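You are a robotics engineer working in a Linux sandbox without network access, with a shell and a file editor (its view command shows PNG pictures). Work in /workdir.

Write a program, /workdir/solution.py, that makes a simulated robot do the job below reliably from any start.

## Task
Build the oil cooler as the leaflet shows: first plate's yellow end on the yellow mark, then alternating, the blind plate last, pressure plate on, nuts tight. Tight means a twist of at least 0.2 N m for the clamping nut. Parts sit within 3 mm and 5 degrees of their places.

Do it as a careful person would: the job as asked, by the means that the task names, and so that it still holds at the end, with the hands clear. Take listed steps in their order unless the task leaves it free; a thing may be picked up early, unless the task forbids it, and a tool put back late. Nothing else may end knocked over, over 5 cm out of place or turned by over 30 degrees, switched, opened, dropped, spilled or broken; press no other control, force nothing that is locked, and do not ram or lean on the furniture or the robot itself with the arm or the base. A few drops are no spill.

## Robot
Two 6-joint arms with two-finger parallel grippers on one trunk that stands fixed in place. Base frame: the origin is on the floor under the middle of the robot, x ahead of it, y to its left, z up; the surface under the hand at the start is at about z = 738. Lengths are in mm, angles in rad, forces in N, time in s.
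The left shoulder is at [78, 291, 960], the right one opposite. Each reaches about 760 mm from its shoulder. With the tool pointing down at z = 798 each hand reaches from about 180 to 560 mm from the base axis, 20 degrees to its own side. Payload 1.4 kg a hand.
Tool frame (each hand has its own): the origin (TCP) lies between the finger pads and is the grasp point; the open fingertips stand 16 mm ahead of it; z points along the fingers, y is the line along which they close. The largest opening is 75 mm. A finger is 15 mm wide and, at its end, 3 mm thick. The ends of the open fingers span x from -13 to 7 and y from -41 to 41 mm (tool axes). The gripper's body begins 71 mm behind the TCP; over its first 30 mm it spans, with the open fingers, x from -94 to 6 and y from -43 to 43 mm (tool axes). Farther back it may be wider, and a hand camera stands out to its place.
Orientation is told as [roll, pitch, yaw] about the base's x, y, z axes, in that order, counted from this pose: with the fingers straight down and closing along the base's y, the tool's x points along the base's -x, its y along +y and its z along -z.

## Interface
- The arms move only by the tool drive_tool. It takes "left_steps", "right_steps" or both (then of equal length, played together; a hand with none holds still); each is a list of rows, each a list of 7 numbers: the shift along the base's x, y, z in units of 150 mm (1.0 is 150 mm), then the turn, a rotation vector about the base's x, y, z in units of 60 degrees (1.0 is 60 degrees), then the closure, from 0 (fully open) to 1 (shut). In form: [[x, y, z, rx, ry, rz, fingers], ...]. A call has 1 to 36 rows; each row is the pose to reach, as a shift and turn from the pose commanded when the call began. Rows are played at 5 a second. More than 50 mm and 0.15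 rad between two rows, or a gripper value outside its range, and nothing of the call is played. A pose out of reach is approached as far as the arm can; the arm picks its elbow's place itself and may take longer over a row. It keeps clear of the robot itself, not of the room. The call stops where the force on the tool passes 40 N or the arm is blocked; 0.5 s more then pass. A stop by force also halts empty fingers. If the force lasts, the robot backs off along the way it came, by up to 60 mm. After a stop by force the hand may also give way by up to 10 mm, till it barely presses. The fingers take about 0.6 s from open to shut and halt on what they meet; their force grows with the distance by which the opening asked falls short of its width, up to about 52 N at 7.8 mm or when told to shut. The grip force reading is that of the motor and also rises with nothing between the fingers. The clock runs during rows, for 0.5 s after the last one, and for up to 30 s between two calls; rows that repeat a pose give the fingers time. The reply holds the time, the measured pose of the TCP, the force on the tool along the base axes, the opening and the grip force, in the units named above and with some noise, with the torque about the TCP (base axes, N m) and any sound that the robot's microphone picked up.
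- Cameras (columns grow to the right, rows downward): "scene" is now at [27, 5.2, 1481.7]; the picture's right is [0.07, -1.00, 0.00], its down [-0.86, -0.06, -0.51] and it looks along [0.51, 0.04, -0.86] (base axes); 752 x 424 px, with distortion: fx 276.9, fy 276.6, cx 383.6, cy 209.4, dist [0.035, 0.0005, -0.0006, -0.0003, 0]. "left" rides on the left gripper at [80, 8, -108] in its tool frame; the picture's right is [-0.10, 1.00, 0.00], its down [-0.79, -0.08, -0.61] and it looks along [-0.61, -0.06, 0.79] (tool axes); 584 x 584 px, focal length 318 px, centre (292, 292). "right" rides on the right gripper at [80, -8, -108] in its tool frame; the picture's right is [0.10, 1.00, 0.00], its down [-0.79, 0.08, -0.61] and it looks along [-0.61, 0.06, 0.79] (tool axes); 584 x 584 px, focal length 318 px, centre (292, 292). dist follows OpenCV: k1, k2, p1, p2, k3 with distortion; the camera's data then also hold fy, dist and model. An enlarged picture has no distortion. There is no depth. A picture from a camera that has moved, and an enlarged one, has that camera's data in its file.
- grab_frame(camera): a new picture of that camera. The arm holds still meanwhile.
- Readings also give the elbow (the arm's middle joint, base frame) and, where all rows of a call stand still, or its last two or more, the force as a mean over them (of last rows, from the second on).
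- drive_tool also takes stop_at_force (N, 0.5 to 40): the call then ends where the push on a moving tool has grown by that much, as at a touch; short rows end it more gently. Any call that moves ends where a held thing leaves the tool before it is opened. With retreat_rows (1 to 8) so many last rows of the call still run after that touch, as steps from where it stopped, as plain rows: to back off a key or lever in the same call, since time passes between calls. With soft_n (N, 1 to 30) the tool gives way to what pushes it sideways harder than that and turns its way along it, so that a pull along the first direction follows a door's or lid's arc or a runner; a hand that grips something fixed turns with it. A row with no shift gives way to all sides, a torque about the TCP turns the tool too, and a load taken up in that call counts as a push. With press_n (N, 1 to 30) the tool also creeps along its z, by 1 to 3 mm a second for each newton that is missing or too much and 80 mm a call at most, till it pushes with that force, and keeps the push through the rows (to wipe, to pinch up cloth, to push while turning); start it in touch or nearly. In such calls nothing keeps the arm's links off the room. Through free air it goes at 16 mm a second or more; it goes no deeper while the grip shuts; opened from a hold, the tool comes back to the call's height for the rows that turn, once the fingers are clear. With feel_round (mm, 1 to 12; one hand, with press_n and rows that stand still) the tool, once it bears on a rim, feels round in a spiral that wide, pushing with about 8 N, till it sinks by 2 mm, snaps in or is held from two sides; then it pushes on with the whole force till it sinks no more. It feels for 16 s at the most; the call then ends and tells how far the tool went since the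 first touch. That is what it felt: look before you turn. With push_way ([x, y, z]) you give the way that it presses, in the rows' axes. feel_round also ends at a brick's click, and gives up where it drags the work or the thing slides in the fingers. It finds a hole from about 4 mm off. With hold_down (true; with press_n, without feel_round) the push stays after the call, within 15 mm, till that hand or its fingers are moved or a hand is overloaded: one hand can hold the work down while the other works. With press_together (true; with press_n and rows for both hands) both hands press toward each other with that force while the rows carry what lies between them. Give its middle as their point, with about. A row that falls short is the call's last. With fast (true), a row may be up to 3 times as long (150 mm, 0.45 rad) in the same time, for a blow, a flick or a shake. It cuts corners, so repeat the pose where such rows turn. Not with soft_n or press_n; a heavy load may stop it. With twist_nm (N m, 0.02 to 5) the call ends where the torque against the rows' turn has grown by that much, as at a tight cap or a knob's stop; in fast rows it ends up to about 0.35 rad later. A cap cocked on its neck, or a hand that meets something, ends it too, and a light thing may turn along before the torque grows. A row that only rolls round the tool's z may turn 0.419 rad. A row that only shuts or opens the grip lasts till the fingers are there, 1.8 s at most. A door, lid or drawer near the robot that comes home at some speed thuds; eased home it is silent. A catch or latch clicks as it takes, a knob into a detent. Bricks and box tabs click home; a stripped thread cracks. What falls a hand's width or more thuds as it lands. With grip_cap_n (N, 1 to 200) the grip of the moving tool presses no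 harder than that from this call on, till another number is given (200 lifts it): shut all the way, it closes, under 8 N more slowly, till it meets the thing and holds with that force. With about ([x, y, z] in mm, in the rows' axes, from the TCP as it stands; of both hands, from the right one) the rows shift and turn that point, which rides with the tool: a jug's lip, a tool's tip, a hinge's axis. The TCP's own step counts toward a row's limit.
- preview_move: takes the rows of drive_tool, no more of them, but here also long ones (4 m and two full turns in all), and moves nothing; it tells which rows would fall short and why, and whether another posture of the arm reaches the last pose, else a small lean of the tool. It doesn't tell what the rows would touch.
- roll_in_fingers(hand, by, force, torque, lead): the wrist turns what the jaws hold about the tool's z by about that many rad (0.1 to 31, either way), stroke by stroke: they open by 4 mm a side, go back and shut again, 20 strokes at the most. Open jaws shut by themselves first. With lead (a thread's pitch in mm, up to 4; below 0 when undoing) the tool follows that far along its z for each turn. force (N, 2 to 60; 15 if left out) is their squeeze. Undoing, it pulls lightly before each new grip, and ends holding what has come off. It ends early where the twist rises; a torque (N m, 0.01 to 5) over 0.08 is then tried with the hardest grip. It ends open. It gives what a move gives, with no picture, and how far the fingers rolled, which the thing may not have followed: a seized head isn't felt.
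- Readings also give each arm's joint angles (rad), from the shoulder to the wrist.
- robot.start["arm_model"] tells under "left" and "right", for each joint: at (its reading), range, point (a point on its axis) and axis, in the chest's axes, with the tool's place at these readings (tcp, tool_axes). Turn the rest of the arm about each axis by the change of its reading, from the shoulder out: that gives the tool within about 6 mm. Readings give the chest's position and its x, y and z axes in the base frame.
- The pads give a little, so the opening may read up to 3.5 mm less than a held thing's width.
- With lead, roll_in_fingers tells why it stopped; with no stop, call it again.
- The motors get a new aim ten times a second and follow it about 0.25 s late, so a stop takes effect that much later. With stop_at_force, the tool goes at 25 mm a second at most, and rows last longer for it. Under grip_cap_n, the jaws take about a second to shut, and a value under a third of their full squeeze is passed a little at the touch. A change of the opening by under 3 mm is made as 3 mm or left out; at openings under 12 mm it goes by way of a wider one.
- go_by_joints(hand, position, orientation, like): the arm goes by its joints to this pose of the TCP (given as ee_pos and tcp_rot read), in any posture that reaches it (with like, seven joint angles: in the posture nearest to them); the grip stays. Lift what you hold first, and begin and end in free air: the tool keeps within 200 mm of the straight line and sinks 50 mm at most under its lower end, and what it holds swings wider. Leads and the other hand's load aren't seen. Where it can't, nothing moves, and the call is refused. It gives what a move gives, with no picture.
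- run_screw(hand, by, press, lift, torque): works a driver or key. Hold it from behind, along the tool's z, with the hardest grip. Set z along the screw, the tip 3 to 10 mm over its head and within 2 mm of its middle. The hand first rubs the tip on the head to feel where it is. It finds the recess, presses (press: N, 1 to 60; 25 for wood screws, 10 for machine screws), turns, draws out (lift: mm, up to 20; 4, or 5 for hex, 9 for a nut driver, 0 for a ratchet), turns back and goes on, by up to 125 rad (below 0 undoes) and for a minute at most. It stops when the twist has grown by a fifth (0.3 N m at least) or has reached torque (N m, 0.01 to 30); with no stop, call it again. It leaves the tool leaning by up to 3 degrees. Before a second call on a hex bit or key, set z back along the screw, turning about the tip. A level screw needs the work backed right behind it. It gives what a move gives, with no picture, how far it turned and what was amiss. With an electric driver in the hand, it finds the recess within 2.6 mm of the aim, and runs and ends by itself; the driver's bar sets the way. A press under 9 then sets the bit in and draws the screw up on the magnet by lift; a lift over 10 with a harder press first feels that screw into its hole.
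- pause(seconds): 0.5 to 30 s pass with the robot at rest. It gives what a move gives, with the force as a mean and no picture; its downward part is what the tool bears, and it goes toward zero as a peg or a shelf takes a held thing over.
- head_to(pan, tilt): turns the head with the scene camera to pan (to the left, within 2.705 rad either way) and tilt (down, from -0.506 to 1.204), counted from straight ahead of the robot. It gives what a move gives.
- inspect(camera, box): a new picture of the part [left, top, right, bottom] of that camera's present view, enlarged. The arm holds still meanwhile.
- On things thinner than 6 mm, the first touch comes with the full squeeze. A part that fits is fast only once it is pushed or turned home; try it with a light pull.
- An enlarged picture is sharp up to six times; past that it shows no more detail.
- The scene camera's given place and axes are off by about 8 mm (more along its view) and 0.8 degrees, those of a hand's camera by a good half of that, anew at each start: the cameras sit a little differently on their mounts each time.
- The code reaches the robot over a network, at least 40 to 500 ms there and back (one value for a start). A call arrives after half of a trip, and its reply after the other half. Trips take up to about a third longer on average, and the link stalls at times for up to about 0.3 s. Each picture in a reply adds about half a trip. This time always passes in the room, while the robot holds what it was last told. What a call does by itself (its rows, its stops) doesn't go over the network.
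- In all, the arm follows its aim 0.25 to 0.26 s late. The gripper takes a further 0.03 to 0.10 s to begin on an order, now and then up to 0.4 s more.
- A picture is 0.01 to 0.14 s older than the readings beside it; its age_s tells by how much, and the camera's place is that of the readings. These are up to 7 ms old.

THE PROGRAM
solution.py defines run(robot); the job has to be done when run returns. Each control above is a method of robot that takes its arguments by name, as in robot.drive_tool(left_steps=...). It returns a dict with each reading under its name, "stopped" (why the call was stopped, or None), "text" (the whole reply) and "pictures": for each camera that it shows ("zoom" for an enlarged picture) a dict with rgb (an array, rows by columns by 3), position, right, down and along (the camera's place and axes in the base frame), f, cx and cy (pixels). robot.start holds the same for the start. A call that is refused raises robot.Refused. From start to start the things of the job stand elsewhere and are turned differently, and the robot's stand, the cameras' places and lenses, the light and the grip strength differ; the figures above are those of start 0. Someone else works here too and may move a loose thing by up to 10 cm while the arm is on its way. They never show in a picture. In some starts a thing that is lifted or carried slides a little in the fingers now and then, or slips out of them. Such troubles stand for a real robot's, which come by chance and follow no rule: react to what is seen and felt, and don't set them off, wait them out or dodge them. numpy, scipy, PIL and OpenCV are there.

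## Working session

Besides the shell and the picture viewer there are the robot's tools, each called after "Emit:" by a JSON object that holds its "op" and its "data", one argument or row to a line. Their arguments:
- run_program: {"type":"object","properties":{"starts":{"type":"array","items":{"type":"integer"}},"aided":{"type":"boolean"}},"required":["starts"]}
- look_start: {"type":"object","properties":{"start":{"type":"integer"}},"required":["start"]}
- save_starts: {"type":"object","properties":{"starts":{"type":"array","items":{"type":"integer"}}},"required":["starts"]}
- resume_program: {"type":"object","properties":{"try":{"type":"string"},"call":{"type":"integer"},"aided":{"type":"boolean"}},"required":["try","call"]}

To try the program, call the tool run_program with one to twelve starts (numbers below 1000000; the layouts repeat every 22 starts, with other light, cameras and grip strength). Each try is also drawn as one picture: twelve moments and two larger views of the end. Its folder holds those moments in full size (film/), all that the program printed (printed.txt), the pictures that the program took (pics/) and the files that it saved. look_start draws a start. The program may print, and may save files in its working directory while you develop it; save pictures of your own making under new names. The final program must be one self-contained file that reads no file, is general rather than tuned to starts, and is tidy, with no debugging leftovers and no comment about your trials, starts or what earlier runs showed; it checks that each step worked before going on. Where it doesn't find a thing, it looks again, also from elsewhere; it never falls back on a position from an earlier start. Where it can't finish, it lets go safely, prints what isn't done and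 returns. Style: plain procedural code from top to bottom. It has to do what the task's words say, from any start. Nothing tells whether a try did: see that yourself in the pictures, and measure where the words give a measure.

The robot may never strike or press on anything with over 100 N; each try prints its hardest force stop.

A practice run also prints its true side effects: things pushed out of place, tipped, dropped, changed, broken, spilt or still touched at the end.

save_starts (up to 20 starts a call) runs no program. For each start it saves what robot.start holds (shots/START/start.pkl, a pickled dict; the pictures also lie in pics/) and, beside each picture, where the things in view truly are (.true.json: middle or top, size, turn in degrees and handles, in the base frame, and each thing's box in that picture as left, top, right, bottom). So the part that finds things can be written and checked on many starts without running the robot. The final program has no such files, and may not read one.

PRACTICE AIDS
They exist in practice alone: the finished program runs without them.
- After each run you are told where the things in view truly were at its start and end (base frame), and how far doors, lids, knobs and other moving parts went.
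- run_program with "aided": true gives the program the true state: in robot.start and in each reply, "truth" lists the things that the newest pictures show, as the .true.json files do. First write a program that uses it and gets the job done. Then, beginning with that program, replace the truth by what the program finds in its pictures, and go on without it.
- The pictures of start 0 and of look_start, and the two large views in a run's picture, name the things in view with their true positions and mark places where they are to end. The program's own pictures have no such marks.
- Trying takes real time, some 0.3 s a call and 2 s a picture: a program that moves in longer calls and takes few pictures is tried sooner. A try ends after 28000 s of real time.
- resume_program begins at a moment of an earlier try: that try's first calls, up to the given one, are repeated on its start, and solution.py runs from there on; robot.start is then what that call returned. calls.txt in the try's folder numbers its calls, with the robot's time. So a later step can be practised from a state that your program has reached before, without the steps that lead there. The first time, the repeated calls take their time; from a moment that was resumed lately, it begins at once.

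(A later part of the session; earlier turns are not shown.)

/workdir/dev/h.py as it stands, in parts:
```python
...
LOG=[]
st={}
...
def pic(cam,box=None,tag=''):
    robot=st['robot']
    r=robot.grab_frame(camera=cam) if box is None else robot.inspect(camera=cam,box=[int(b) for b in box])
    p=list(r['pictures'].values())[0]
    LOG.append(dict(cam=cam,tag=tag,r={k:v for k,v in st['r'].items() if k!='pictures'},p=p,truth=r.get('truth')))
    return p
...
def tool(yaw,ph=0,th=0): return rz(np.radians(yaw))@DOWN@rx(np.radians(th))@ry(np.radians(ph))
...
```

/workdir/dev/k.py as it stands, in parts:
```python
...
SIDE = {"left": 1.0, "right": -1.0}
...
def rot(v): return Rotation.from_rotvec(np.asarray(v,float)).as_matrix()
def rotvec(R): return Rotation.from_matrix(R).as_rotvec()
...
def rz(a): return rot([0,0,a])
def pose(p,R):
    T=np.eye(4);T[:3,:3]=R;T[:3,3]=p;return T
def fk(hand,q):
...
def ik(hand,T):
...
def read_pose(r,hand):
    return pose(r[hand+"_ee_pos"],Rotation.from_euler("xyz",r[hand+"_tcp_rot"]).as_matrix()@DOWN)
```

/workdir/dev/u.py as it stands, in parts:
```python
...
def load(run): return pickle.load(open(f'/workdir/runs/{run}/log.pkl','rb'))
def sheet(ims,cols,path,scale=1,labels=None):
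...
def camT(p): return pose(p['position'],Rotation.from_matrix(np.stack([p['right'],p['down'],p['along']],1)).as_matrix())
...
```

View /workdir/dev/a.png

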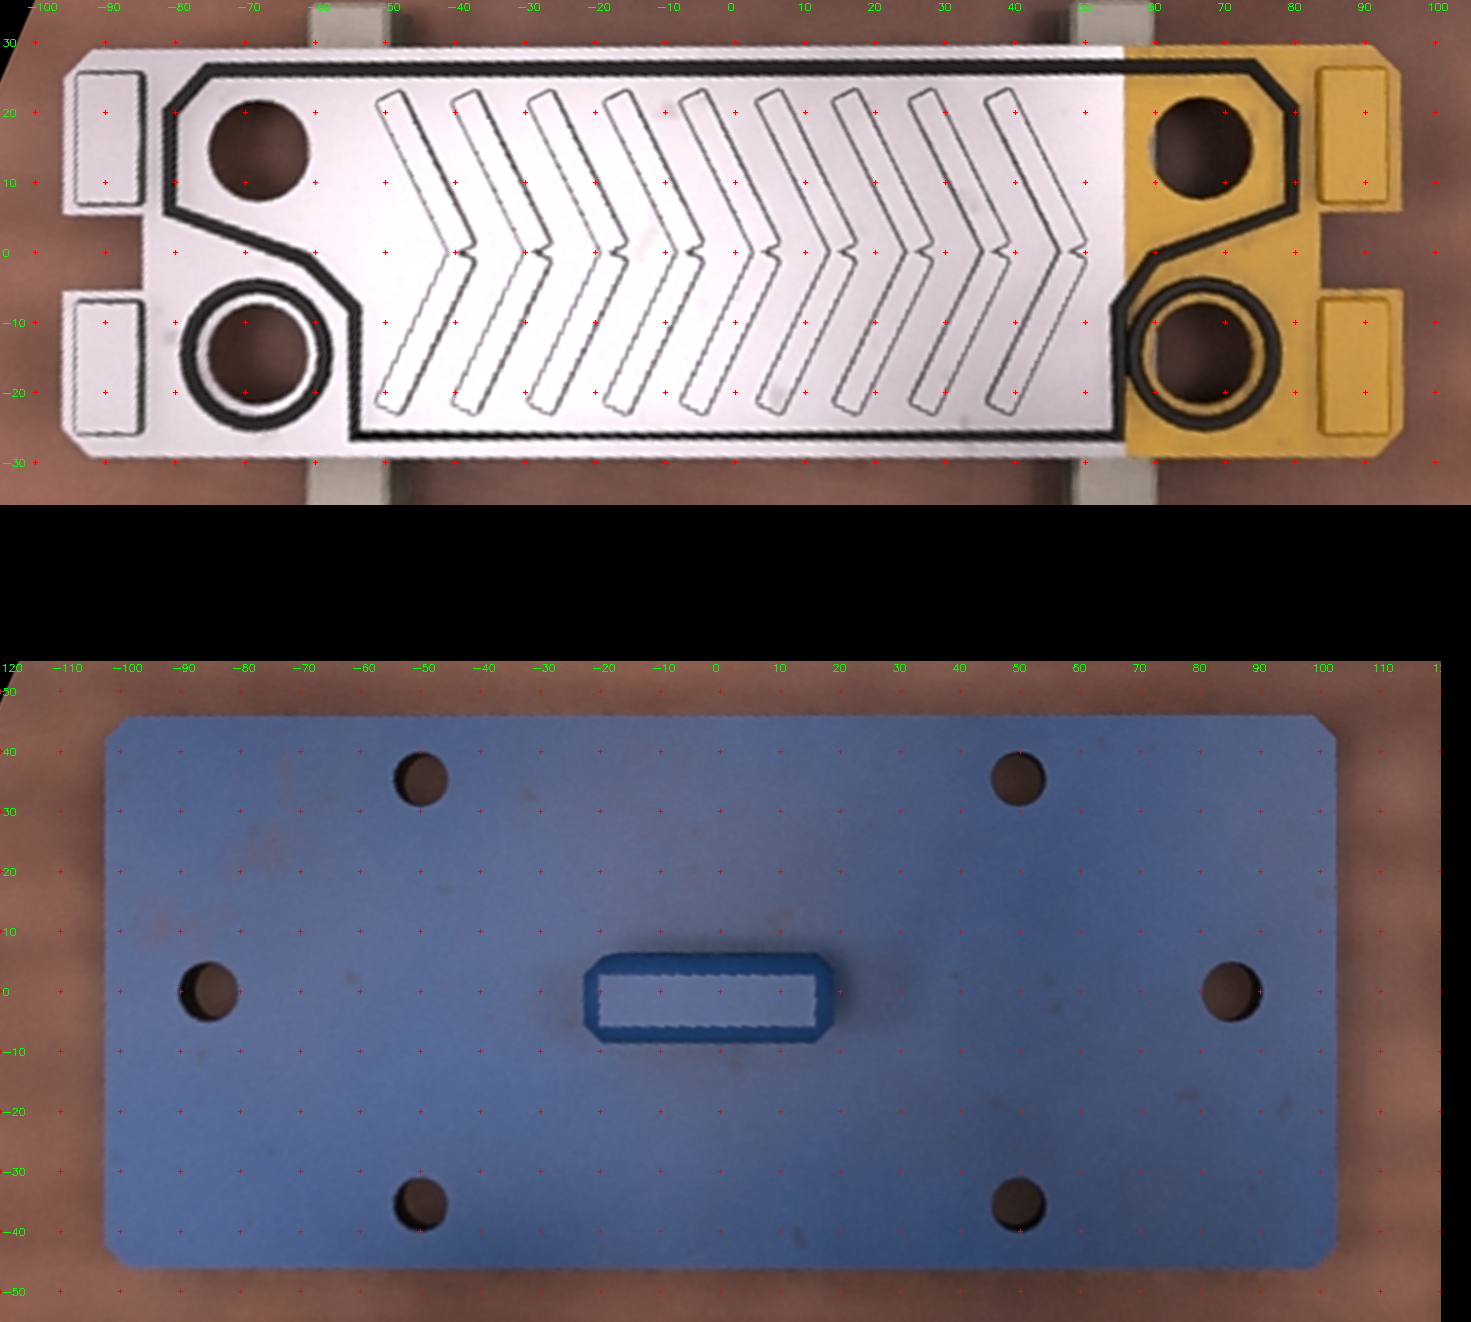

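```bash
cd /workdir/dev; cat > v.py <<'E'
import cv2
from k import *
inv = np.linalg.inv
def apply(T, X): return np.asarray(X, float) @ T[:3, :3].T + T[:3, 3]
def nudge(T, d): return T @ pose(d[:3], rot(d[3:]))
def gap(A, B):
    D = inv(A) @ B
    return np.r_[D[:3, 3], rotvec(D[:3, :3])]
def unit(v): return v / (np.linalg.norm(v, axis=-1, keepdims=True) + 1e-12)

BLUE, YELLOW, LINE, ANY = range(4)

def stroke(points, kind, z=0.0, wall=0, step=4.0):
    """Samples along a polyline, its inside on the left: place, direction, kind, whether a wall drops from it."""
    points = np.array([list(p) + [z] * (3 - len(p)) for p in points], float)
    rows = []
    for a, b in zip(points[:-1], points[1:]):
        n = max(1, int(np.linalg.norm(b - a) / step))
        rows += [[*(a + (b - a) * (i + 0.5) / n), *unit(b - a), kind, wall] for i in range(n)]
    return np.array(rows)

def circle(x, y, z, radius, kind, n=12, way=1):
    a = np.arange(n) * 2 * np.pi / n
    c, s, one = np.cos(a), np.sin(a), np.ones(n)
    return np.stack([x + radius * c, y + radius * s, z * one, -s * way, c * way, 0 * one, kind * one, 0 * one], 1)

PINS = [(89.0, 0.0), (-89.0, 0.0)]
STUDS = [(52.0, 37.0), (-52.0, -37.0), (-52.0, 37.0), (52.0, -37.0)]
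def base_model(Lh=110,W=50,Yb=84,Ly=110,Wy=50,pu=89,ph=64,su=52,sv=37,sh=56.4,hu=67,hv=14.5,hr=7,pr=4.5,sr=4,pt=1.6,stp=2.3):
    PINS=[(pu,0),(-pu,0)];STUDS=[(su*a,sv*b) for a in(1,-1) for b in (1,-1)]
    return dict(
    edges=np.vstack([
        stroke([(Yb, W), (-Lh+5, W), (-Lh, W-5), (-Lh, -W+5), (-Lh+5, -W), (Yb, -W)], BLUE, wall=1, step=5),
        stroke([(Yb, -W), (Yb, W)], BLUE),
        stroke([(Yb, -Wy), (Ly, -Wy), (Ly, Wy), (Yb, Wy)], YELLOW, wall=1),
        *[circle(hu * i, hv * j, 0, hr, BLUE, 10, -1) for i in (1, -1) for j in (1, -1)],
        *[circle(x, y, ph, pt, ANY, 6) for x, y in PINS],
        *[circle(x, y, sh, stp, ANY, 6) for x, y in STUDS]]),
    posts=[(x, y, pr, 20, 50) for x, y in PINS] + [(x, y, sr, 25, 50) for x, y in STUDS])
def plate_model(gz=0.5,gv=26.3,g1=54,g2=80,ru=67,rv=14.5,rr=9.8,yb=56,sl=84,sw=5.6,a=61,b=-.7,c=6,d=20,e=74.5,f=-8,Lh=95,W=29):
    half=[(0,-gv),(g1,-gv),(g1,f),(a,b),(g2,c),(g2,d),(e,gv),(0,gv)]
    end=[(78,-W),(Lh-4,-W),(Lh,-W+4),(Lh,-sw),(sl,-sw),(sl,sw),(Lh,sw),(Lh,W-4),(Lh-4,W),(78,W)]
    return dict(edges=np.vstack([
        stroke(half,LINE,gz),stroke([(-x,y) for x,y in half],LINE,gz),
        circle(ru,-rv,gz,rr,LINE,16),circle(-ru,-rv,gz,rr,LINE,16),
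        stroke([(yb,24),(yb,-3)],YELLOW),stroke([(yb,-W)]+end+[(yb,W)],YELLOW,wall=1),
        stroke([(-x,-y) for x,y in end],ANY,wall=1)]),posts=[])
def cover_model(Lh=107,W=48,pu=89,su=52,sv=37,pr=5.2,sr=4.7,hz=26,hu=17,hv=4):
    PINS=[(pu,0),(-pu,0)];STUDS=[(su*a,sv*b) for a in(1,-1) for b in (1,-1)]
    o=[(-Lh+4,-W),(Lh-4,-W),(Lh,-W+4),(Lh,W-4),(Lh-4,W)]
    return dict(edges=np.vstack([stroke(o,BLUE,wall=1,step=5),stroke([(-x,-y) for x,y in o],BLUE,wall=1,step=5),
        *[circle(x,y,0,pr,BLUE,12,-1) for x,y in PINS],*[circle(x,y,0,sr,BLUE,12,-1) for x,y in STUDS],
        stroke([(hu,hv),(-hu,hv),(-hu,-hv),(hu,-hv),(hu,hv)],ANY,hz)]),posts=[])

def pixels(pic, P):
    return P[..., :2] / np.maximum(P[..., 2:], 1.0) * pic["f"] + [pic["cx"] - 0.5, pic["cy"] - 0.5]

def sample(image, U):
    U = U.astype(np.float32)
    return cv2.remap(image, U[..., 0], U[..., 1], cv2.INTER_LINEAR, borderMode=cv2.BORDER_REPLICATE)

def prepare(p):
    p=dict(p);p['image']=cv2.GaussianBlur(p['rgb'].astype(np.float32),(0,0),0.6)
    p['free']=np.ones(p['rgb'].shape[:2],np.uint8)
    p['free'][:2]=p['free'][-2:]=0;p['free'][:,:2]=p['free'][:,-2:]=0
    return p

def outline(model, eye):
    rows = [model["edges"]]
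    for x, y, radius, low, high in model["posts"]:
        side = unit(np.array([y - eye[1], eye[0] - x])) * radius
        rows += [stroke([(*c, low), (*c, high)], ANY, step=5) for c in ((x, y) + side, (x, y) - side)]
    return np.vstack(rows)

def match(pic, model, T, reach):
    """For each visible sample of the model at T (camera frame): the nearest fitting edge across it."""
    eye = inv(T)[:3, 3]
    E = outline(model, eye)
    U = pixels(pic, apply(T, E[:, :3]))
    seen = sample(pic["free"], U[None])[0] > 0
    E, U = E[seen], U[seen]
    if len(E) < 8:
        return None
    X, D, kind = E[:, :3], E[:, 3:6], E[:, 6]
    outward = np.cross(D, [0, 0, 1.0])
    along = pixels(pic, apply(T, X + D)) - U
    N = unit(along)[:, ::-1] * [-1, 1]
    width = np.abs(np.sum((pixels(pic, apply(T, X + outward)) - U) * N, 1))
    arm = np.where(kind == LINE, np.maximum(1.7 * width + 0.3, 1.3), 1.0)[:, None, None] * N[:, None]
    steps = np.arange(-reach - 0.5, reach + 0.6, 0.5)
    at = U[:, None] + steps[:, None] * N[:, None]
    inner, middle, outer = [sum(sample(pic["image"], at + k * arm + j * along[:, None]) for j in (-0.7, 0, 0.7)) / 3
                            for k in (-1, 0, 1)]
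    level = middle.mean((1, 2))[:, None] + 15
    change = inner - outer
    blue = change[..., 2] - change[..., 0]
    walled = ((E[:, 7] > 0) & (np.sum(outward * unit(eye - X), 1) > 0.08))[:, None]
    answer = np.choose(kind.astype(int)[:, None], [
        np.where(walled, change[..., 2], blue), np.where(walled, change[..., 0], -blue),
        np.minimum(inner.max(2), outer.max(2)) - middle.max(2), np.linalg.norm(change, axis=2) / 1.7]) / level
    a, b, c = answer[:, :-2], answer[:, 1:-1], answer[:, 2:]
    merit = np.where((b >= a) & (b > c) & (b > 0.04), b / (np.abs(b) + 0.3), 0) * np.exp(-(steps[1:-1] / reach) ** 2)
    i, best = np.arange(len(E)), merit.argmax(1)
    a, b, c = a[i, best], b[i, best], c[i, best]
    found = merit[i, best] > 0
    offset = steps[1:-1][best] + np.where(found, 0.25 * (c - a) / np.maximum(2 * b - a - c, 1e-6), 0)
    return dict(X=X, N=N, U=U + N * offset[:, None], offset=offset, weight=found * np.clip(b / 0.15, 0, 1), kind=kind)

def fit(pic, model, T, slack=(30, 30, 30, 0.1, 0.1, 0.1), reaches=(12, 8, 5, 3, 2, 2)):
    """Pulls the model onto the picture's edges; gives its pose, the share of edges found and the pose's information."""
    first, prior = T, np.diag(1 / np.square(slack))
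    for reach in reaches:
        m = match(pic, model, T, reach)
        if m is None:
            return T, 0.0, np.zeros((6, 6))
        for _ in range(4):
            P = apply(T, m["X"])
            miss = np.sum((m["U"] - pixels(pic, P)) * m["N"], 1)
            G = np.c_[m["N"], -np.sum(m["N"] * P[:, :2], 1) / P[:, 2]] * pic["f"] / P[:, 2:] @ T[:3, :3]
            J = np.c_[G, np.cross(m["X"], G)]
            w = m["weight"] / (1 + (miss / (0.35 * reach)) ** 2) ** 2 / (0.5 * reach) ** 2
            info = J.T @ (J * w[:, None])
            T = nudge(T, np.linalg.solve(info + prior, J.T @ (w * miss) + prior @ gap(T, first)))
    return T, float(np.mean(m["weight"] * (np.abs(miss) < 1.0))), info

def from_above(pic, T, half, scale):
    """The picture laid onto the plane z = 0 of T, rows along y and columns along x, and which of it is in view."""
    x, y = np.meshgrid(*[np.arange(-int(h / scale), int(h / scale) + 1) * scale for h in half])
    U = pixels(pic, apply(T, np.dstack([x, y, 0 * x])))
    blur = 0.4 * scale * pic["f"] / np.linalg.norm(T[:3, 3])
    return sample(cv2.GaussianBlur(pic["image"], (0, 0), blur), U), sample(pic["free"], U)

def search(pic, model, T, radius, turns, count=1, scale=1.5):
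    """The best places of a flat part in the plane of T, within radius (x, y) and the given turns."""
    size = int(125 / scale)
    top, free = from_above(pic, T, np.add(radius, (125, 125)), scale)
    level = cv2.GaussianBlur(top.mean(2), (0, 0), 5) + 15
    tint = cv2.GaussianBlur(top[..., 2] - top[..., 0], (0, 0), 0.7)
    gy, gx = np.gradient(tint) / level
    value = top.max(2)
    line = cv2.morphologyEx(value, cv2.MORPH_BLACKHAT, np.ones((5, 5))) / level
    line = line / (line + 0.3)
    norm = np.hypot(gx, gy) + 0.1
    maps = [cv2.GaussianBlur((m * free).astype(np.float32), (0, 0), 1.3)
            for m in (gx / norm, gy / norm, 2 * (line - cv2.GaussianBlur(line, (0, 0), 4)))]
    E = model["edges"][model["edges"][:, 6] != ANY]
    sign = (E[:, 6] == BLUE) * 1.0 - (E[:, 6] == YELLOW)
    scores = []
    for turn in turns:
        X, D = E[:, :3] @ rz(turn).T, E[:, 3:6] @ rz(turn).T
        cell = tuple(np.round(X[:, 1::-1] / scale).astype(int).T + size)
        total = 0
        for image, weight in zip(maps, (-D[:, 1] * sign, D[:, 0] * sign, E[:, 6] == LINE)):
            if weight.any():
                stamp = np.zeros((2 * size + 1, 2 * size + 1), np.float32)
                np.add.at(stamp, cell, weight)
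                total = total + cv2.matchTemplate(image, stamp, cv2.TM_CCORR) / len(E)
        scores.append(total)
    score, which = np.max(scores, 0), np.argmax(scores, 0)
    places = []
    for _ in range(count):
        row, col = np.unravel_index(score.argmax(), score.shape)
        shift = [(col - score.shape[1] // 2) * scale, (row - score.shape[0] // 2) * scale, 0]
        places.append((T @ pose(shift, rz(turns[which[row, col]])), float(score[row, col])))
        cv2.circle(score, (int(col), int(row)), int(30 / scale), -1, -1)
    return places

def mount(hand):
    s=SIDE[hand]
    R=np.array([[-.1*s,.995,0],[-.788,-.079*s,-.611],[-.608,-.061*s,.7915]]).T
    return pose([80,8*s,-108],Rotation.from_matrix(R).as_matrix())
def cover_up(pic,P,grow=3):
    hull=cv2.convexHull(np.round(np.clip(pixels(pic,P),-5000,5000)).astype(np.int32))
    cv2.fillConvexPoly(pic['free'],hull,0);cv2.polylines(pic['free'],[hull],True,0,2*grow)
def draw(pic,model,T,im=None):
    im=cv2.resize(pic['rgb'],None,fx=2,fy=2,interpolation=cv2.INTER_CUBIC) if im is None else im
    m=match(pic,model,T,2)
    if m:
      for u,o,w in zip(pixels(pic,apply(T,m['X'])),m['offset'],m['weight']):
        cv2.circle(im,tuple(int(x) for x in np.round((u*2+.5)*4)),6,(0,255,0) if w>.5 and abs(o)<1 else (255,0,0),-1,cv2.LINE_AA,2)
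    return im
E
cat > t1.py <<'E'
from u import *
from v import *
import time
B=base_model()
out={}
ims=[];lab=[]
for run in ('005_start3','006_start3','006_start25','006_start47'):
    L=load(run);out[run]=[]
    for i,l in enumerate(L):
        if l['tag'] not in('base','basez','sbase'): continue
        p=prepare(l['p']);t=time.time()
        if l['cam']!='scene':
            dark=cv2.morphologyEx((p['image'].max(2)<45).astype(np.uint8),cv2.MORPH_OPEN,np.ones((3,3)))
            n,lb=cv2.connectedComponents(dark);m=np.isin(lb,np.unique(lb[-1][lb[-1]>0]))
            p['free'][cv2.dilate(m.astype(np.uint8),np.ones((5,5)))>0]=0
        T=inv(camT(p))@pose([475,145,790],rz(np.radians(95)))
        T,s=search(p,B,T,(45,45),np.radians(np.arange(-10,11,2)))[0]
        T,q,I=fit(p,B,T,reaches=(20,12,8,5,3,2,2))
        out[run].append((i,T,q,I));print(round(s,2),round(q,2),end=' | ')
        if i%9==1: ims.append(draw(p,B,T)[:900,:1168]);lab.append(f'{run} {i} {q:.2f}')
    print(time.time()-t)
    l=[l for l in L if l['cam']=='left']
    print(np.round([gap(mount('left'),inv(read_pose(x['r'],'left'))@camT(x['p']))*[1,1,1,57,57,57] for x in l[-3:]],2))
pickle.dump(out,open('t1.pkl','wb'))
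sheet(ims[:6],3,'a.png',.5,lab)
E
python3 t1.py
```

```text
0.56 0.85 | 0.32 0.53 | 0.32 0.45 | 0.26 0.42 | 0.27 0.35 | 0.49 0.89 | 0.48 0.88 | 0.54 0.95 | 0.53 0.93 | 0.53 0.98 | 0.53 0.95 | 0.48 0.87 | 0.45 0.84 | 0.47 0.85 | 0.47 0.87 | 0.09287095069885254
[[-0.63  1.05  1.98  0.05  0.08 -0.07]
 [-0.62  0.63  2.15 -0.08  0.03 -0.14]
 [-0.93  1.12  2.1  -0.02  0.07 -0.11]]
0.56 0.85 | 0.52 0.8 | 0.54 0.81 | 0.55 0.84 | 0.55 0.88 | 0.55 0.92 | 0.39 0.89 | 0.33 0.89 | 0.34 0.9 | 0.33 0.87 | 0.44 0.91 | 0.34 0.47 | 0.31 0.48 | 0.4 0.88 | 0.43 0.46 | 0.35 0.86 | 0.32 0.85 | 0.46 0.89 | 0.44 0.59 | 0.4 0.85 | 0.34 0.83 | 0.44 0.85 | 0.45 0.89 | 0.38 0.92 | 0.41 0.9 | 0.39 0.9 | 0.4 0.89 | 0.41 0.91 | 0.42 0.89 | 0.4 0.92 | 0.42 0.88 | 0.0840146541595459
[[-0.51  1.03  2.08 -0.06  0.06 -0.1 ]
 [-0.66  0.43  2.29 -0.06  0.04 -0.07]
 [-0.72  0.99  1.83 -0.01  0.01 -0.12]]
0.55 0.86 | 0.44 0.72 | 0.47 0.77 | 0.48 0.77 | 0.49 0.8 | 0.48 0.83 | 0.3 0.91 | 0.22 0.67 | 0.24 0.65 | 0.27 0.68 | 0.34 0.91 | 0.22 0.4 | 0.21 0.32 | 0.25 0.48 | 0.3 0.49 | 0.2 0.42 | 0.21 0.41 | 0.31 0.9 | 0.33 0.48 | 0.25 0.82 | 0.22 0.42 | 0.37 0.89 | 0.4 0.87 | 0.32 0.91 | 0.35 0.79 | 0.36 0.91 | 0.36 0.89 | 0.36 0.89 | 0.37 0.9 | 0.36 0.9 | 0.38 0.88 | 0.0821082592010498
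[[-0.37  0.77  2.47  0.01  0.08 -0.12]
 [-0.88  1.32  2.12 -0.06  0.11 -0.02]
 [-0.81  0.9   2.01 -0.06 -0.01 -0.2 ]]
0.51 0.84 | 0.45 0.8 | 0.46 0.83 | 0.46 0.83 | 0.48 0.87 | 0.47 0.87 | 0.45 0.9 | 0.3 0.88 | 0.32 0.9 | 0.29 0.89 | 0.37 0.91 | 0.32 0.81 | 0.3 0.85 | 0.36 0.89 | 0.42 0.9 | 0.32 0.83 | 0.28 0.85 | 0.44 0.9 | 0.4 0.91 | 0.4 0.86 | 0.33 0.82 | 0.4 0.93 | 0.41 0.91 | 0.34 0.91 | 0.37 0.82 | 0.35 0.94 | 0.36 0.93 | 0.35 0.91 | 0.37 0.9 | 0.37 0.92 | 0.36 0.91 | 0.08815908432006836
[[-0.29  0.98  2.04 -0.05  0.2  -0.18]
 [-0.66  0.81  1.99 -0.06  0.22 -0.24]
 [-0.59  0.92  1.91 -0.08  0.19 -0.1 ]]
```

View /workdir/dev/a.png

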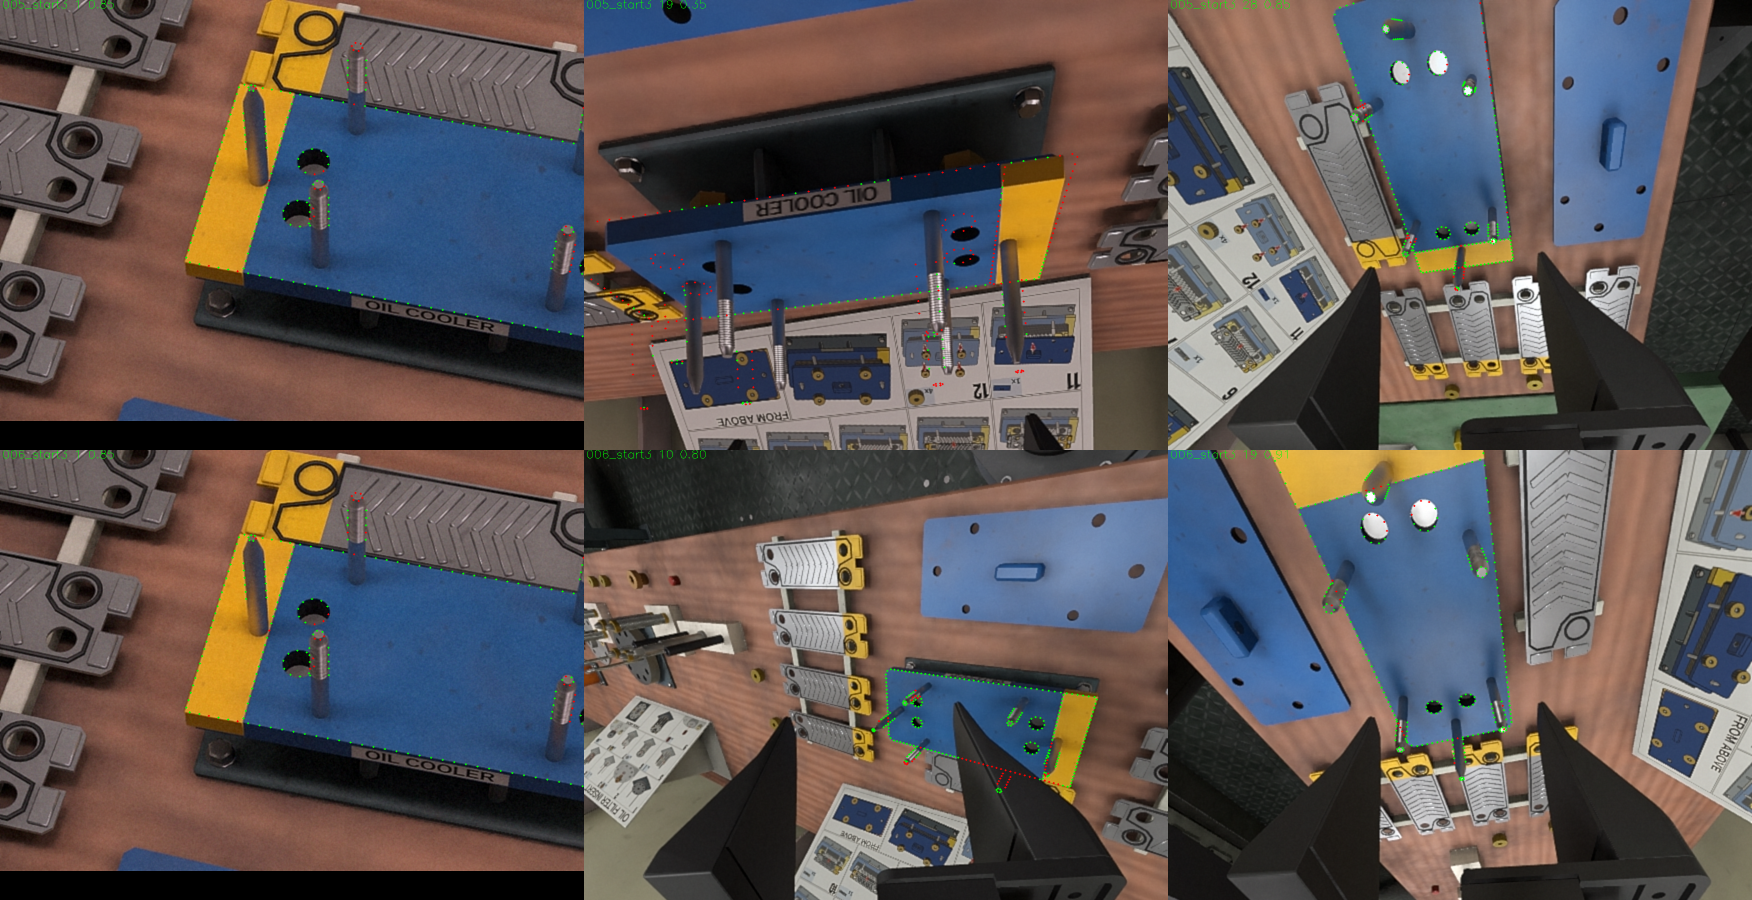

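```bash
cd /workdir/dev; cat > t2.py <<'E'
from u import *
from v import *
import inspect as I_
from scipy.optimize import least_squares
np.set_printoptions(suppress=True,linewidth=200,precision=2)
for h in SIDE:
    G=[]
    for s in range(20):
        d=pickle.load(open(f'/workdir/shots/{s}/start.pkl','rb'))
        M=inv(read_pose(d,h))@camT(d['pictures'][h]);G.append(np.r_[M[:3,3],np.degrees(rotvec(M[:3,:3]))])
    print(h,np.mean(G,0),np.std(G,0))
def refine(maker,views,fixed,iters=3):
    P={k:v.default for k,v in I_.signature(maker).parameters.items()}
    names=[k for k in P if k not in fixed]
    for it in range(iters):
        M=maker(**P);H=np.eye(len(names))*.1;g=np.zeros(len(names));qs=[]
        Ms=[]
        for n in names:
            for e in (1e-3,-1e-3):
                m2=maker(**{**P,n:P[n]+e})
                if len(m2['edges'])==len(M['edges']):break
            Ms.append((m2,e) if len(m2['edges'])==len(M['edges']) else (M,1))
        for k,(p,T) in enumerate(views):
            T,q,_=fit(p,M,T,reaches=(3,2,2));views[k]=(p,T);qs.append(q)
            m=match(p,M,T,2);eye=inv(T)[:3,3];E=outline(M,eye)
            seen=sample(p['free'],pixels(p,apply(T,E[:,:3]))[None])[0]>0
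            Pc=apply(T,m['X']);miss=m['offset']
            G = np.c_[m["N"], -np.sum(m["N"] * Pc[:, :2], 1) / Pc[:, 2]] * p["f"] / Pc[:, 2:] @ T[:3, :3]
            J=np.c_[G,np.cross(m['X'],G)]
            K=np.stack([np.sum(G*(outline(m2,eye)-E)[seen,:3],1)/e for m2,e in Ms],1)
            w=np.sqrt(m['weight']/(1+(miss/1.)**2)**2)[:,None]
            J*=w;K*=w;K=K-J@np.linalg.lstsq(J,K,rcond=None)[0]
            H+=K.T@K;g+=K.T@(w[:,0]*miss)
        d=np.linalg.solve(H,g)
        for n,x in zip(names,d):P[n]+=x
    print(np.mean(qs),{k:round(float(v),2) for k,v in P.items()})
    return P
def prep(l):
    p=prepare(l['p'])
    if l['cam']!='scene':
        dark=cv2.morphologyEx((p['image'].max(2)<45).astype(np.uint8),cv2.MORPH_OPEN,np.ones((3,3)))
        n,lb=cv2.connectedComponents(dark);m=np.isin(lb,np.unique(lb[-1][lb[-1]>0]))
        p['free'][cv2.dilate(m.astype(np.uint8),np.ones((5,5)))>0]=0
    return p
if __name__=='__main__':
    out=pickle.load(open('t1.pkl','rb'))
    views=[];meta=[]
    for run in out:
        L=load(run)
        for i,T,q,_ in out[run]:
            if q>.75: views.append((prep(L[i]),T));meta.append((run,i,L[i]['cam'],L[i]['r']))
    P=refine(base_model,views,['Lh'])
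    B=base_model(**P)
    pickle.dump([(m,camT(p),*fit(p,B,T,reaches=(2,))) for m,(p,T) in zip(meta,views)],open('t2.pkl','wb'))
    # other parts relative to base
    p,T=views[0];print(meta[0][:3],camT(p)@T)
    W=camT(p)@T;W=pose([W[0,3],W[1,3],790],rz(np.arctan2(W[1,0],W[0,0])))
    for maker,fixed,places in((cover_model,['Lh'],[([340,140,747],94)]),(plate_model,['Lh'],[([592,168,757],96),([479,387,757],95),([391,380,757],95),([442,-130,757],95)])):
        M=maker();V=[]
        for (p,T),m in zip(views,meta):
            for X,yaw in places:
                G=T@inv(W)@pose(X,rz(np.radians(yaw)))
                mm=match(p,M,G,2)
                if mm is None or len(mm['X'])<.75*len(M['edges']) or p['f']/G[2,3]<1: continue
                G,s=search(p,M,G,(25,25),np.radians(np.arange(-4,5,2)))[0]
                G,q,_=fit(p,M,G)
                if q>.7:V.append((p,G,(inv(T)@G)[:3,3]))
        print(len(V),np.median([v[2][2] for v in V]),np.std([v[2][2] for v in V]))
        V=[v[:2] for v in V]
        L=load('005_start3');_,TP,TC=pickle.load(open('geo.pkl','rb'))
        if maker is plate_model: V.append((prep(L[7]),TC))
        refine(maker,V,fixed)
E
python3 t2.py
```

```text
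left [  78.14    7.31 -106.96  -28.45  -31.38   91.79] [0.17 0.11 0.14 0.07 0.08 0.05]
right [  79.49   -6.74 -109.12  -30.57  -27.73   81.11] [0.2  0.21 0.25 0.07 0.06 0.04]
0.9017759866335175 {'Lh': 110.0, 'W': 50.05, 'Yb': 83.94, 'Ly': 110.31, 'Wy': 50.39, 'pu': 88.89, 'ph': 64.2, 'su': 51.94, 'sv': 36.95, 'sh': 57.23, 'hu': 66.86, 'hv': 14.46, 'hr': 7.19, 'pr': 4.38, 'sr': 3.93, 'pt': 1.46, 'stp': 2.15}
('005_start3', 1, 'scene') [[ -0.1   -1.    -0.   492.35]
 [  1.    -0.1    0.   124.54]
 [ -0.    -0.     1.   786.64]
 [  0.     0.     0.     1.  ]]
34 -44.02378600390634 0.6367686489720212
0.9969539081349093 {'Lh': 107.0, 'W': 48.05, 'pu': 88.75, 'su': 51.88, 'sv': 36.96, 'pr': 4.84, 'sr': 4.42, 'hz': 25.86, 'hu': 17.15, 'hv': 4.12}
48 -36.400658965224636 0.5540767531961179
0.9194072716090144 {'gz': 0.79, 'gv': 25.96, 'g1': 53.31, 'g2': 79.49, 'ru': 66.9, 'rv': 14.42, 'rr': 9.71, 'yb': 55.91, 'sl': 83.58, 'sw': 5.37, 'a': 60.25, 'b': -0.94, 'c': 6.13, 'd': 19.95, 'e': 73.92, 'f': -8.07, 'Lh': 95.0, 'W': 29.12}
```

```bash
cd /workdir/dev; cat > t3.py <<'E'
from u import *
from v import *
from scipy.optimize import least_squares
np.set_printoptions(suppress=True,linewidth=200,precision=2)
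D=pickle.load(open('t2.pkl','rb'))
M=pose([78.14,7.31,-106.96],rot(np.radians([-28.45,-31.38,91.79])))
J6=[0,1,3,4,5,6]
for runs in (('005_start3','006_start3'),('006_start25',),('006_start47',)):
    S=[d for d in D if d[0][0] in runs and d[0][2]=='scene'][0]
    W=S[1]@S[2];print('scene',W[:3,3],np.degrees(Rotation.from_matrix(W[:3,:3]).as_euler('xyz')))
    W=pose(W[:3,3],rz(np.arctan2(W[1,0],W[0,0])));W[2,3]=791
    V=[d for d in D if d[0][0] in runs and d[0][2]=='left']
    Q=[ik('left',d[1]@inv(M))[0] for d in V]
    def res(x,full=False):
        B=nudge(W,np.r_[x[12:15],0,0,x[15]]);r=[]
        for q,d in zip(Q,V):
            qq=q.copy();qq[J6]+=x[:6]
            Tm=fk('left',qq);Tt=B@inv(d[2])@inv(nudge(M,x[6:12]))
            if full: r.append(np.r_[Tt[:3,3]-Tm[:3,3],np.degrees(rotvec(Tt[:3,:3]@Tm[:3,:3].T)),np.degrees(ik('left',Tt)[0]-q)[J6],np.degrees([q[1]+q[3]+q[4]-np.pi,q[5]-np.pi/2,q[6]])])
            else: r.append(gap(Tm,Tt)*[1,1,1,200,200,200])
        return np.array(r) if full else np.r_[np.ravel(r),x[:6]/.05,x[6:9]/3,x[9:12]/.008,x[12:14]/10,x[14]/.5,x[15]/.01]
    s=least_squares(res,np.zeros(16),loss='soft_l1',f_scale=.5)
    print('dq',np.degrees(s.x[:6]),'mount',s.x[6:9],np.degrees(s.x[9:12]),nudge(M,s.x[6:12])[:3,3],'base',s.x[12:15],np.degrees(s.x[15]))
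    r=res(s.x,True)
    print(r[:,:6].std(0))
    if len(runs)==2: print(np.round(r,1))
E
python3 t3.py
```

```text
scene [492.33 124.54 786.67] [-0.16  0.25 95.69]
dq [ 1.01  0.1  -0.25 -3.44  1.69  0.41] mount [ 1.83 -1.28 -5.65] [ 0.1   0.02 -0.09] [  82.41    9.57 -110.64] base [  3.49 -13.86   0.05] -0.10035851962489656
[0.51 1.04 0.45 0.08 0.11 0.15]
[[  0.5  -1.5   0.1   0.    0.   -0.1   1.2   0.3  -0.5  -3.4   1.8   0.5 -17.1 -10.8 -31.5]
 [  0.2  -1.5   0.4   0.1  -0.   -0.1   1.3   0.2  -0.5  -3.4   1.8   0.5 -17.1 -10.8 -31.5]
 [  0.3   0.1  -0.    0.1   0.1   0.2   1.    0.3  -0.6  -3.3   1.8   0.6  -2.3  -9.9 -74.6]
 [  0.1   0.3   0.1  -0.   -0.    0.2   1.    0.1  -0.3  -3.4   1.7   0.6  -2.3  -9.9 -74.6]
 [ -0.6   0.6  -1.4  -0.1   0.    0.2   0.9  -0.3   0.8  -4.1   1.6   0.5  -0.6  -0.6 -68.2]
 [ -0.    0.9  -1.1  -0.1   0.    0.2   0.9  -0.1   0.4  -3.9   1.6   0.5  -0.6  -0.6 -68.2]
 [  0.1   2.2  -0.3  -0.1  -0.1   0.1   0.7  -0.3   0.4  -3.9   1.6   0.2  -5.4  19.4  74.4]
 [  0.3   1.7  -0.2  -0.1  -0.    0.1   0.8  -0.1   0.1  -3.7   1.6   0.2  -5.4  19.4  74.4]
 [ -0.6  -0.8  -0.4   0.2  -0.2  -0.1   1.2  -0.1   0.2  -3.8   1.9   0.5   0.    0.1 105.7]
 [ -0.5  -0.7  -0.    0.   -0.1  -0.1   1.1  -0.   -0.1  -3.6   1.8   0.4   0.    0.1 105.7]
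 [  0.1   0.5  -0.1   0.1  -0.3   0.2   1.   -0.3   0.2  -3.9   1.9   0.6   3.7 -35.5  13.5]
 [  0.5   0.2   0.2   0.1  -0.2   0.2   1.   -0.1  -0.1  -3.7   1.8   0.6   3.9 -34.1   8. ]
 [  0.3   0.4   0.4   0.   -0.3   0.2   0.9  -0.3   0.2  -3.9   1.8   0.6   4.  -32.5   2.4]
 [  0.2   0.4   0.   -0.1  -0.1   0.3   0.9  -0.2   0.2  -3.8   1.6   0.6   3.8 -29.9  -5.9]
 [  0.5   0.6  -0.3   0.2  -0.2   0.2   1.   -0.1   0.   -3.7   1.9   0.6   3.1 -27.3 -12.9]
 [  0.4   0.7   0.    0.1   0.    0.2   0.9   0.2  -0.4  -3.4   1.8   0.5  -3.3  -9.3 -67.5]
 [  0.3   1.1   0.    0.   -0.    0.2   0.9   0.1  -0.2  -3.5   1.7   0.4  -4.7  -9.3 -66.7]
 [ -0.4  -1.4  -0.4   0.1   0.   -0.2   1.2   0.2  -0.3  -3.4   1.7   0.5  -3.6  -9.3 -66.7]
 [ -1.   -1.3   0.2   0.   -0.1  -0.2   1.2  -0.1   0.1  -3.6   1.8   0.5  -4.1  -9.  -66.6]
 [ -1.6  -0.8  -0.5   0.2   0.1  -0.1   1.2  -0.1   0.2  -3.6   1.8   0.5  -3.6  -9.  -68.7]
 [ -0.1  -1.3  -0.1   0.1   0.1  -0.2   1.2   0.3  -0.6  -3.2   1.7   0.4 -18.7   5.5  15.1]
 [  0.4   1.1   0.3  -0.    0.    0.    0.9   0.1  -0.3  -3.4   1.6   0.3 -20.4   5.8  16.8]
 [ -0.2  -0.4  -0.1  -0.1   0.2  -0.1   1.    0.2  -0.5  -3.2   1.5   0.3 -19.    5.8  17.1]
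 [ -0.4  -1.6  -0.1   0.    0.1  -0.2   1.2   0.2  -0.4  -3.3   1.7   0.4 -18.4   6.   16.5]
 [  0.5   1.   -0.    0.1   0.    0.1   0.9   0.2  -0.4  -3.4   1.7   0.3 -19.5   6.4  18.4]
 [ -1.   -0.9   0.    0.1   0.1  -0.2   1.2   0.   -0.1  -3.4   1.7   0.3 -19.    6.4  17.7]
 [ -0.3  -1.1   0.4   0.1  -0.1  -0.1   1.2   0.   -0.2  -3.4   1.8   0.4  -1.2  -9.8  97.8]
 [ -0.1  -1.    0.6  -0.   -0.1  -0.1   1.1   0.   -0.3  -3.5   1.7   0.4  -1.7 -10.3  96.7]
 [  0.8  -1.   -0.8   0.1  -0.1  -0.1   1.2   0.2  -0.3  -3.7   1.8   0.5  -0.  -10.2  92.6]
 [  0.3   0.7  -0.7  -0.    0.2   0.1   0.9   0.3  -0.4  -3.3   1.7   0.4  -0.2 -10.1  94.2]
 [ -0.7  -1.6   0.4  -0.1   0.1  -0.1   1.2   0.1  -0.3  -3.2   1.6   0.5  -1.3 -10.1  93. ]
 [  0.4   0.9   0.2  -0.   -0.    0.2   0.9   0.1  -0.3  -3.4   1.7   0.5  -1.3 -10.1  93.7]
 [  0.3   0.7   0.7  -0.   -0.    0.2   0.9   0.   -0.3  -3.4   1.7   0.5  -0.9 -10.   95.8]
 [  0.1  -0.6   0.2  -0.1   0.1  -0.    1.1   0.2  -0.5  -3.3   1.6   0.4  -0.2 -10.   95.4]
 [ -0.1  -1.    0.5  -0.    0.   -0.1   1.1   0.2  -0.4  -3.3   1.6   0.4  -0.8 -10.   94. ]
 [ -0.3   1.2   0.4  -0.   -0.1   0.1   0.9  -0.1   0.1  -3.6   1.7   0.4  -1.9 -10.   96.6]]
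scene [495.79 132.65 782.97] [-0.24 -0.09 96.21]
dq [ 0.29  0.17 -0.25 -3.55  1.75  1.14] mount [-1.21  5.88 -7.31] [-0.24 -0.55 -0.17] [  78.09    6.09 -116.34] base [  0.88 -12.27   0.01] -0.06810022715479679
[0.4  0.9  0.51 0.09 0.12 0.15]
scene [488.24 120.93 792.27] [-0.13  0.26 95.71]
dq [ 1.04  0.52 -0.76 -3.39  1.73  0.2 ] mount [ 3.11 -1.38 -2.24] [ 0.18 -0.17 -0.62] [  80.29   10.64 -107.88] base [  6.43 -19.92   0.02] -0.13575014108023198
[0.31 1.01 0.36 0.11 0.08 0.16]
```

```bash
cd /workdir; cat > dev/exp4.py <<'E'
def run(robot):
    st['r']=robot.start;st['robot']=robot
    rng=np.random.default_rng(1)
    D=[]
    for h in ('left','right'):
        s=SIDE[h]
        C=[read_pose(robot.start,h)]
        def play(Ts,g=0.0,tag=''):
            rows=[list((T[:3,3]-C[0][:3,3])/150)+list(rotvec(T[:3,:3]@C[0][:3,:3].T)/np.radians(60))+[g] for T in Ts]
            r=robot.drive_tool(**{h+'_steps':rows});st['r']=r;C[0]=Ts[-1]
            D.append((h,tag,Ts[-1],{k:v for k,v in r.items() if k!='pictures'}))
        def line(T):
            d=T[:3,3]-C[0][:3,3];w=rotvec(T[:3,:3]@C[0][:3,:3].T)
            n=int(max(1,np.ceil(np.linalg.norm(d)/20),np.ceil(np.linalg.norm(w)/.12)))
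            return [pose(C[0][:3,3]+d*(i+1)/n,rot(w*(i+1)/n)@C[0][:3,:3]) for i in range(n)]
        play(line(pose([400,250*s,930],tool(0))),tag='far')
        for g in (0,.25,.6,.9,1,0):
            play([C[0]],g,'grip');pic(h,[172,200,412,440],'tips')
        for X,R in (([400,250*s,920],tool(0)),([490,100*s,900],tool(-90*s,-15))):
            T0=pose(X,R);play(line(T0),tag='far')
            for i in range(4): play([C[0]],tag='still')
            for i in range(14):
                play(line(pose(np.array(X)+rng.normal(0,1,3)*[12,12,12],rot(rng.normal(0,.03,3))@R)),tag='rand')
            play(line(T0),tag='far')
            for i in range(16):
                q=ik(h,T0)[0]+np.array([1,1,0,-1,1,1,1])*.003*(i+1);play([fk(h,q)],tag='ramp')
            for i in range(16):
                q=ik(h,T0)[0]+np.array([1,1,0,-1,1,1,1])*.003*(15-i);play([fk(h,q)],tag='ramp')
            for i in range(8):
                T=pose(np.array(X)+rng.normal(0,1,3)*[12,12,12],rot(rng.normal(0,.03,3))@R);q=ik(h,T)[0]
                f=np.array([.006,.014,0,-.009,.007,.006,.006])
                play(line(T)+[fk(h,q+f*a) for a in (1.3,1.3,-1.1,-1.1,.9,.9,-.7,-.7,0)],tag='dith')
    pickle.dump(LOG,open('log.pkl','wb'));pickle.dump(D,open('D.pkl','wb'))
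E
cat dev/k.py dev/h.py dev/exp4.py > solution.py
```

```text
(no output)
```

Emit:
{"op": "run_program", "data": {
  "starts": [1,9]
}}

```text
start 1: the program ran to its end; ended at 298 s after 266 calls; force stops 0; side effects: none; picture: runs/007_start1/film.png
truly, at the start (base frame, mm): channel plate middle [407.0, 267.0, 760.0], turned -94.0 degrees; channel plate middle [495.0, 260.0, 760.0], turned -94.0 degrees; channel plate middle [583.0, 253.0, 760.0], turned -94.0 degrees; channel plate middle [670.0, 246.0, 760.0], turned -94.0 degrees; channel plate middle [364.0, -228.0, 760.0], turned -91.0 degrees; channel plate middle [452.0, -231.0, 760.0], turned -91.0 degrees; channel plate middle [540.0, -233.0, 760.0], turned -91.0 degrees; channel plate middle [628.0, -235.0, 760.0], turned -91.0 degrees; blind plate middle [652.0, -27.0, 760.0], turned -94.0 degrees; pressure plate middle [403.0, 3.0, 761.0], turned -86.0 degrees; clamping nut middle [428.0, 442.0, 752.0], turned 93.0 degrees; clamping nut middle [612.0, 384.0, 752.0], turned -79.0 degrees; clamping nut middle [425.0, -384.0, 752.0], turned -110.0 degrees; clamping nut middle [527.0, -369.0, 752.0], turned -82.0 degrees; distance tube middle [459.0, -458.0, 826.0], turned -92.0 degrees; drive shaft middle [457.0, -516.0, 831.0], turned -92.0 degrees
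truly, at the end (base frame, mm): channel plate middle [407.0, 267.0, 760.0], turned -94.0 degrees; channel plate middle [495.0, 260.0, 760.0], turned -94.0 degrees; channel plate middle [583.0, 253.0, 760.0], turned -94.0 degrees; channel plate middle [670.0, 246.0, 760.0], turned -94.0 degrees; channel plate middle [364.0, -228.0, 760.0], turned -91.0 degrees; channel plate middle [452.0, -231.0, 760.0], turned -91.0 degrees; channel plate middle [540.0, -233.0, 760.0], turned -91.0 degrees; channel plate middle [628.0, -235.0, 760.0], turned -91.0 degrees; blind plate middle [652.0, -27.0, 760.0], turned -94.0 degrees; pressure plate middle [403.0, 3.0, 761.0], turned -86.0 degrees; clamping nut middle [428.0, 442.0, 752.0], turned 93.0 degrees; clamping nut middle [612.0, 384.0, 752.0], turned -79.0 degrees; clamping nut middle [527.0, -369.0, 752.0], turned -82.0 degrees; plate rest middle [539.0, 256.0, 751.0], turned -94.0 degrees; plate rest middle [496.0, -232.0, 751.0], turned -91.0 degrees; plate rest middle [652.0, -27.0, 751.0], turned -94.0 degrees

start 9: the program ran to its end; ended at 340 s after 266 calls; force stops 0; side effects: none; picture: runs/007_start9/film.png
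truly, at the start (base frame, mm): channel plate middle [368.0, 287.0, 757.0], turned -82.0 degrees; channel plate middle [455.0, 300.0, 757.0], turned -82.0 degrees; channel plate middle [542.0, 313.0, 757.0], turned -82.0 degrees; channel plate middle [629.0, 326.0, 757.0], turned -82.0 degrees; channel plate middle [393.0, -190.0, 757.0], turned -90.0 degrees; channel plate middle [481.0, -190.0, 757.0], turned -90.0 degrees; channel plate middle [569.0, -189.0, 757.0], turned -90.0 degrees; channel plate middle [657.0, -188.0, 757.0], turned -90.0 degrees; blind plate middle [644.0, 70.0, 757.0], turned -73.0 degrees; pressure plate middle [393.0, 43.0, 758.0], turned -89.0 degrees; clamping nut middle [427.0, 425.0, 749.0], turned -91.0 degrees; clamping nut middle [469.0, 455.0, 749.0], turned -89.0 degrees; clamping nut middle [493.0, -326.0, 749.0], turned -66.0 degrees; clamping nut middle [557.0, -348.0, 749.0], turned -70.0 degrees; distance tube middle [504.0, -416.0, 823.0], turned -86.0 degrees; drive shaft middle [509.0, -474.0, 828.0], turned -86.0 degrees
truly, at the end (base frame, mm): channel plate middle [368.0, 287.0, 757.0], turned -82.0 degrees; channel plate middle [455.0, 300.0, 757.0], turned -82.0 degrees; channel plate middle [542.0, 313.0, 757.0], turned -82.0 degrees; channel plate middle [629.0, 326.0, 757.0], turned -82.0 degrees; channel plate middle [393.0, -190.0, 757.0], turned -90.0 degrees; channel plate middle [481.0, -190.0, 757.0], turned -90.0 degrees; channel plate middle [569.0, -189.0, 757.0], turned -90.0 degrees; channel plate middle [657.0, -188.0, 757.0], turned -90.0 degrees; blind plate middle [644.0, 70.0, 757.0], turned -73.0 degrees; pressure plate middle [393.0, 43.0, 758.0], turned -89.0 degrees; clamping nut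 middle [427.0, 425.0, 749.0], turned -91.0 degrees; clamping nut middle [469.0, 455.0, 749.0], turned -89.0 degrees; clamping nut middle [493.0, -326.0, 749.0], turned -66.0 degrees; clamping nut middle [557.0, -348.0, 749.0], turned -70.0 degrees; plate rest middle [644.0, 70.0, 748.0], turned -73.0 degrees; plate rest middle [525.0, -189.0, 748.0], turned -90.0 degrees
```

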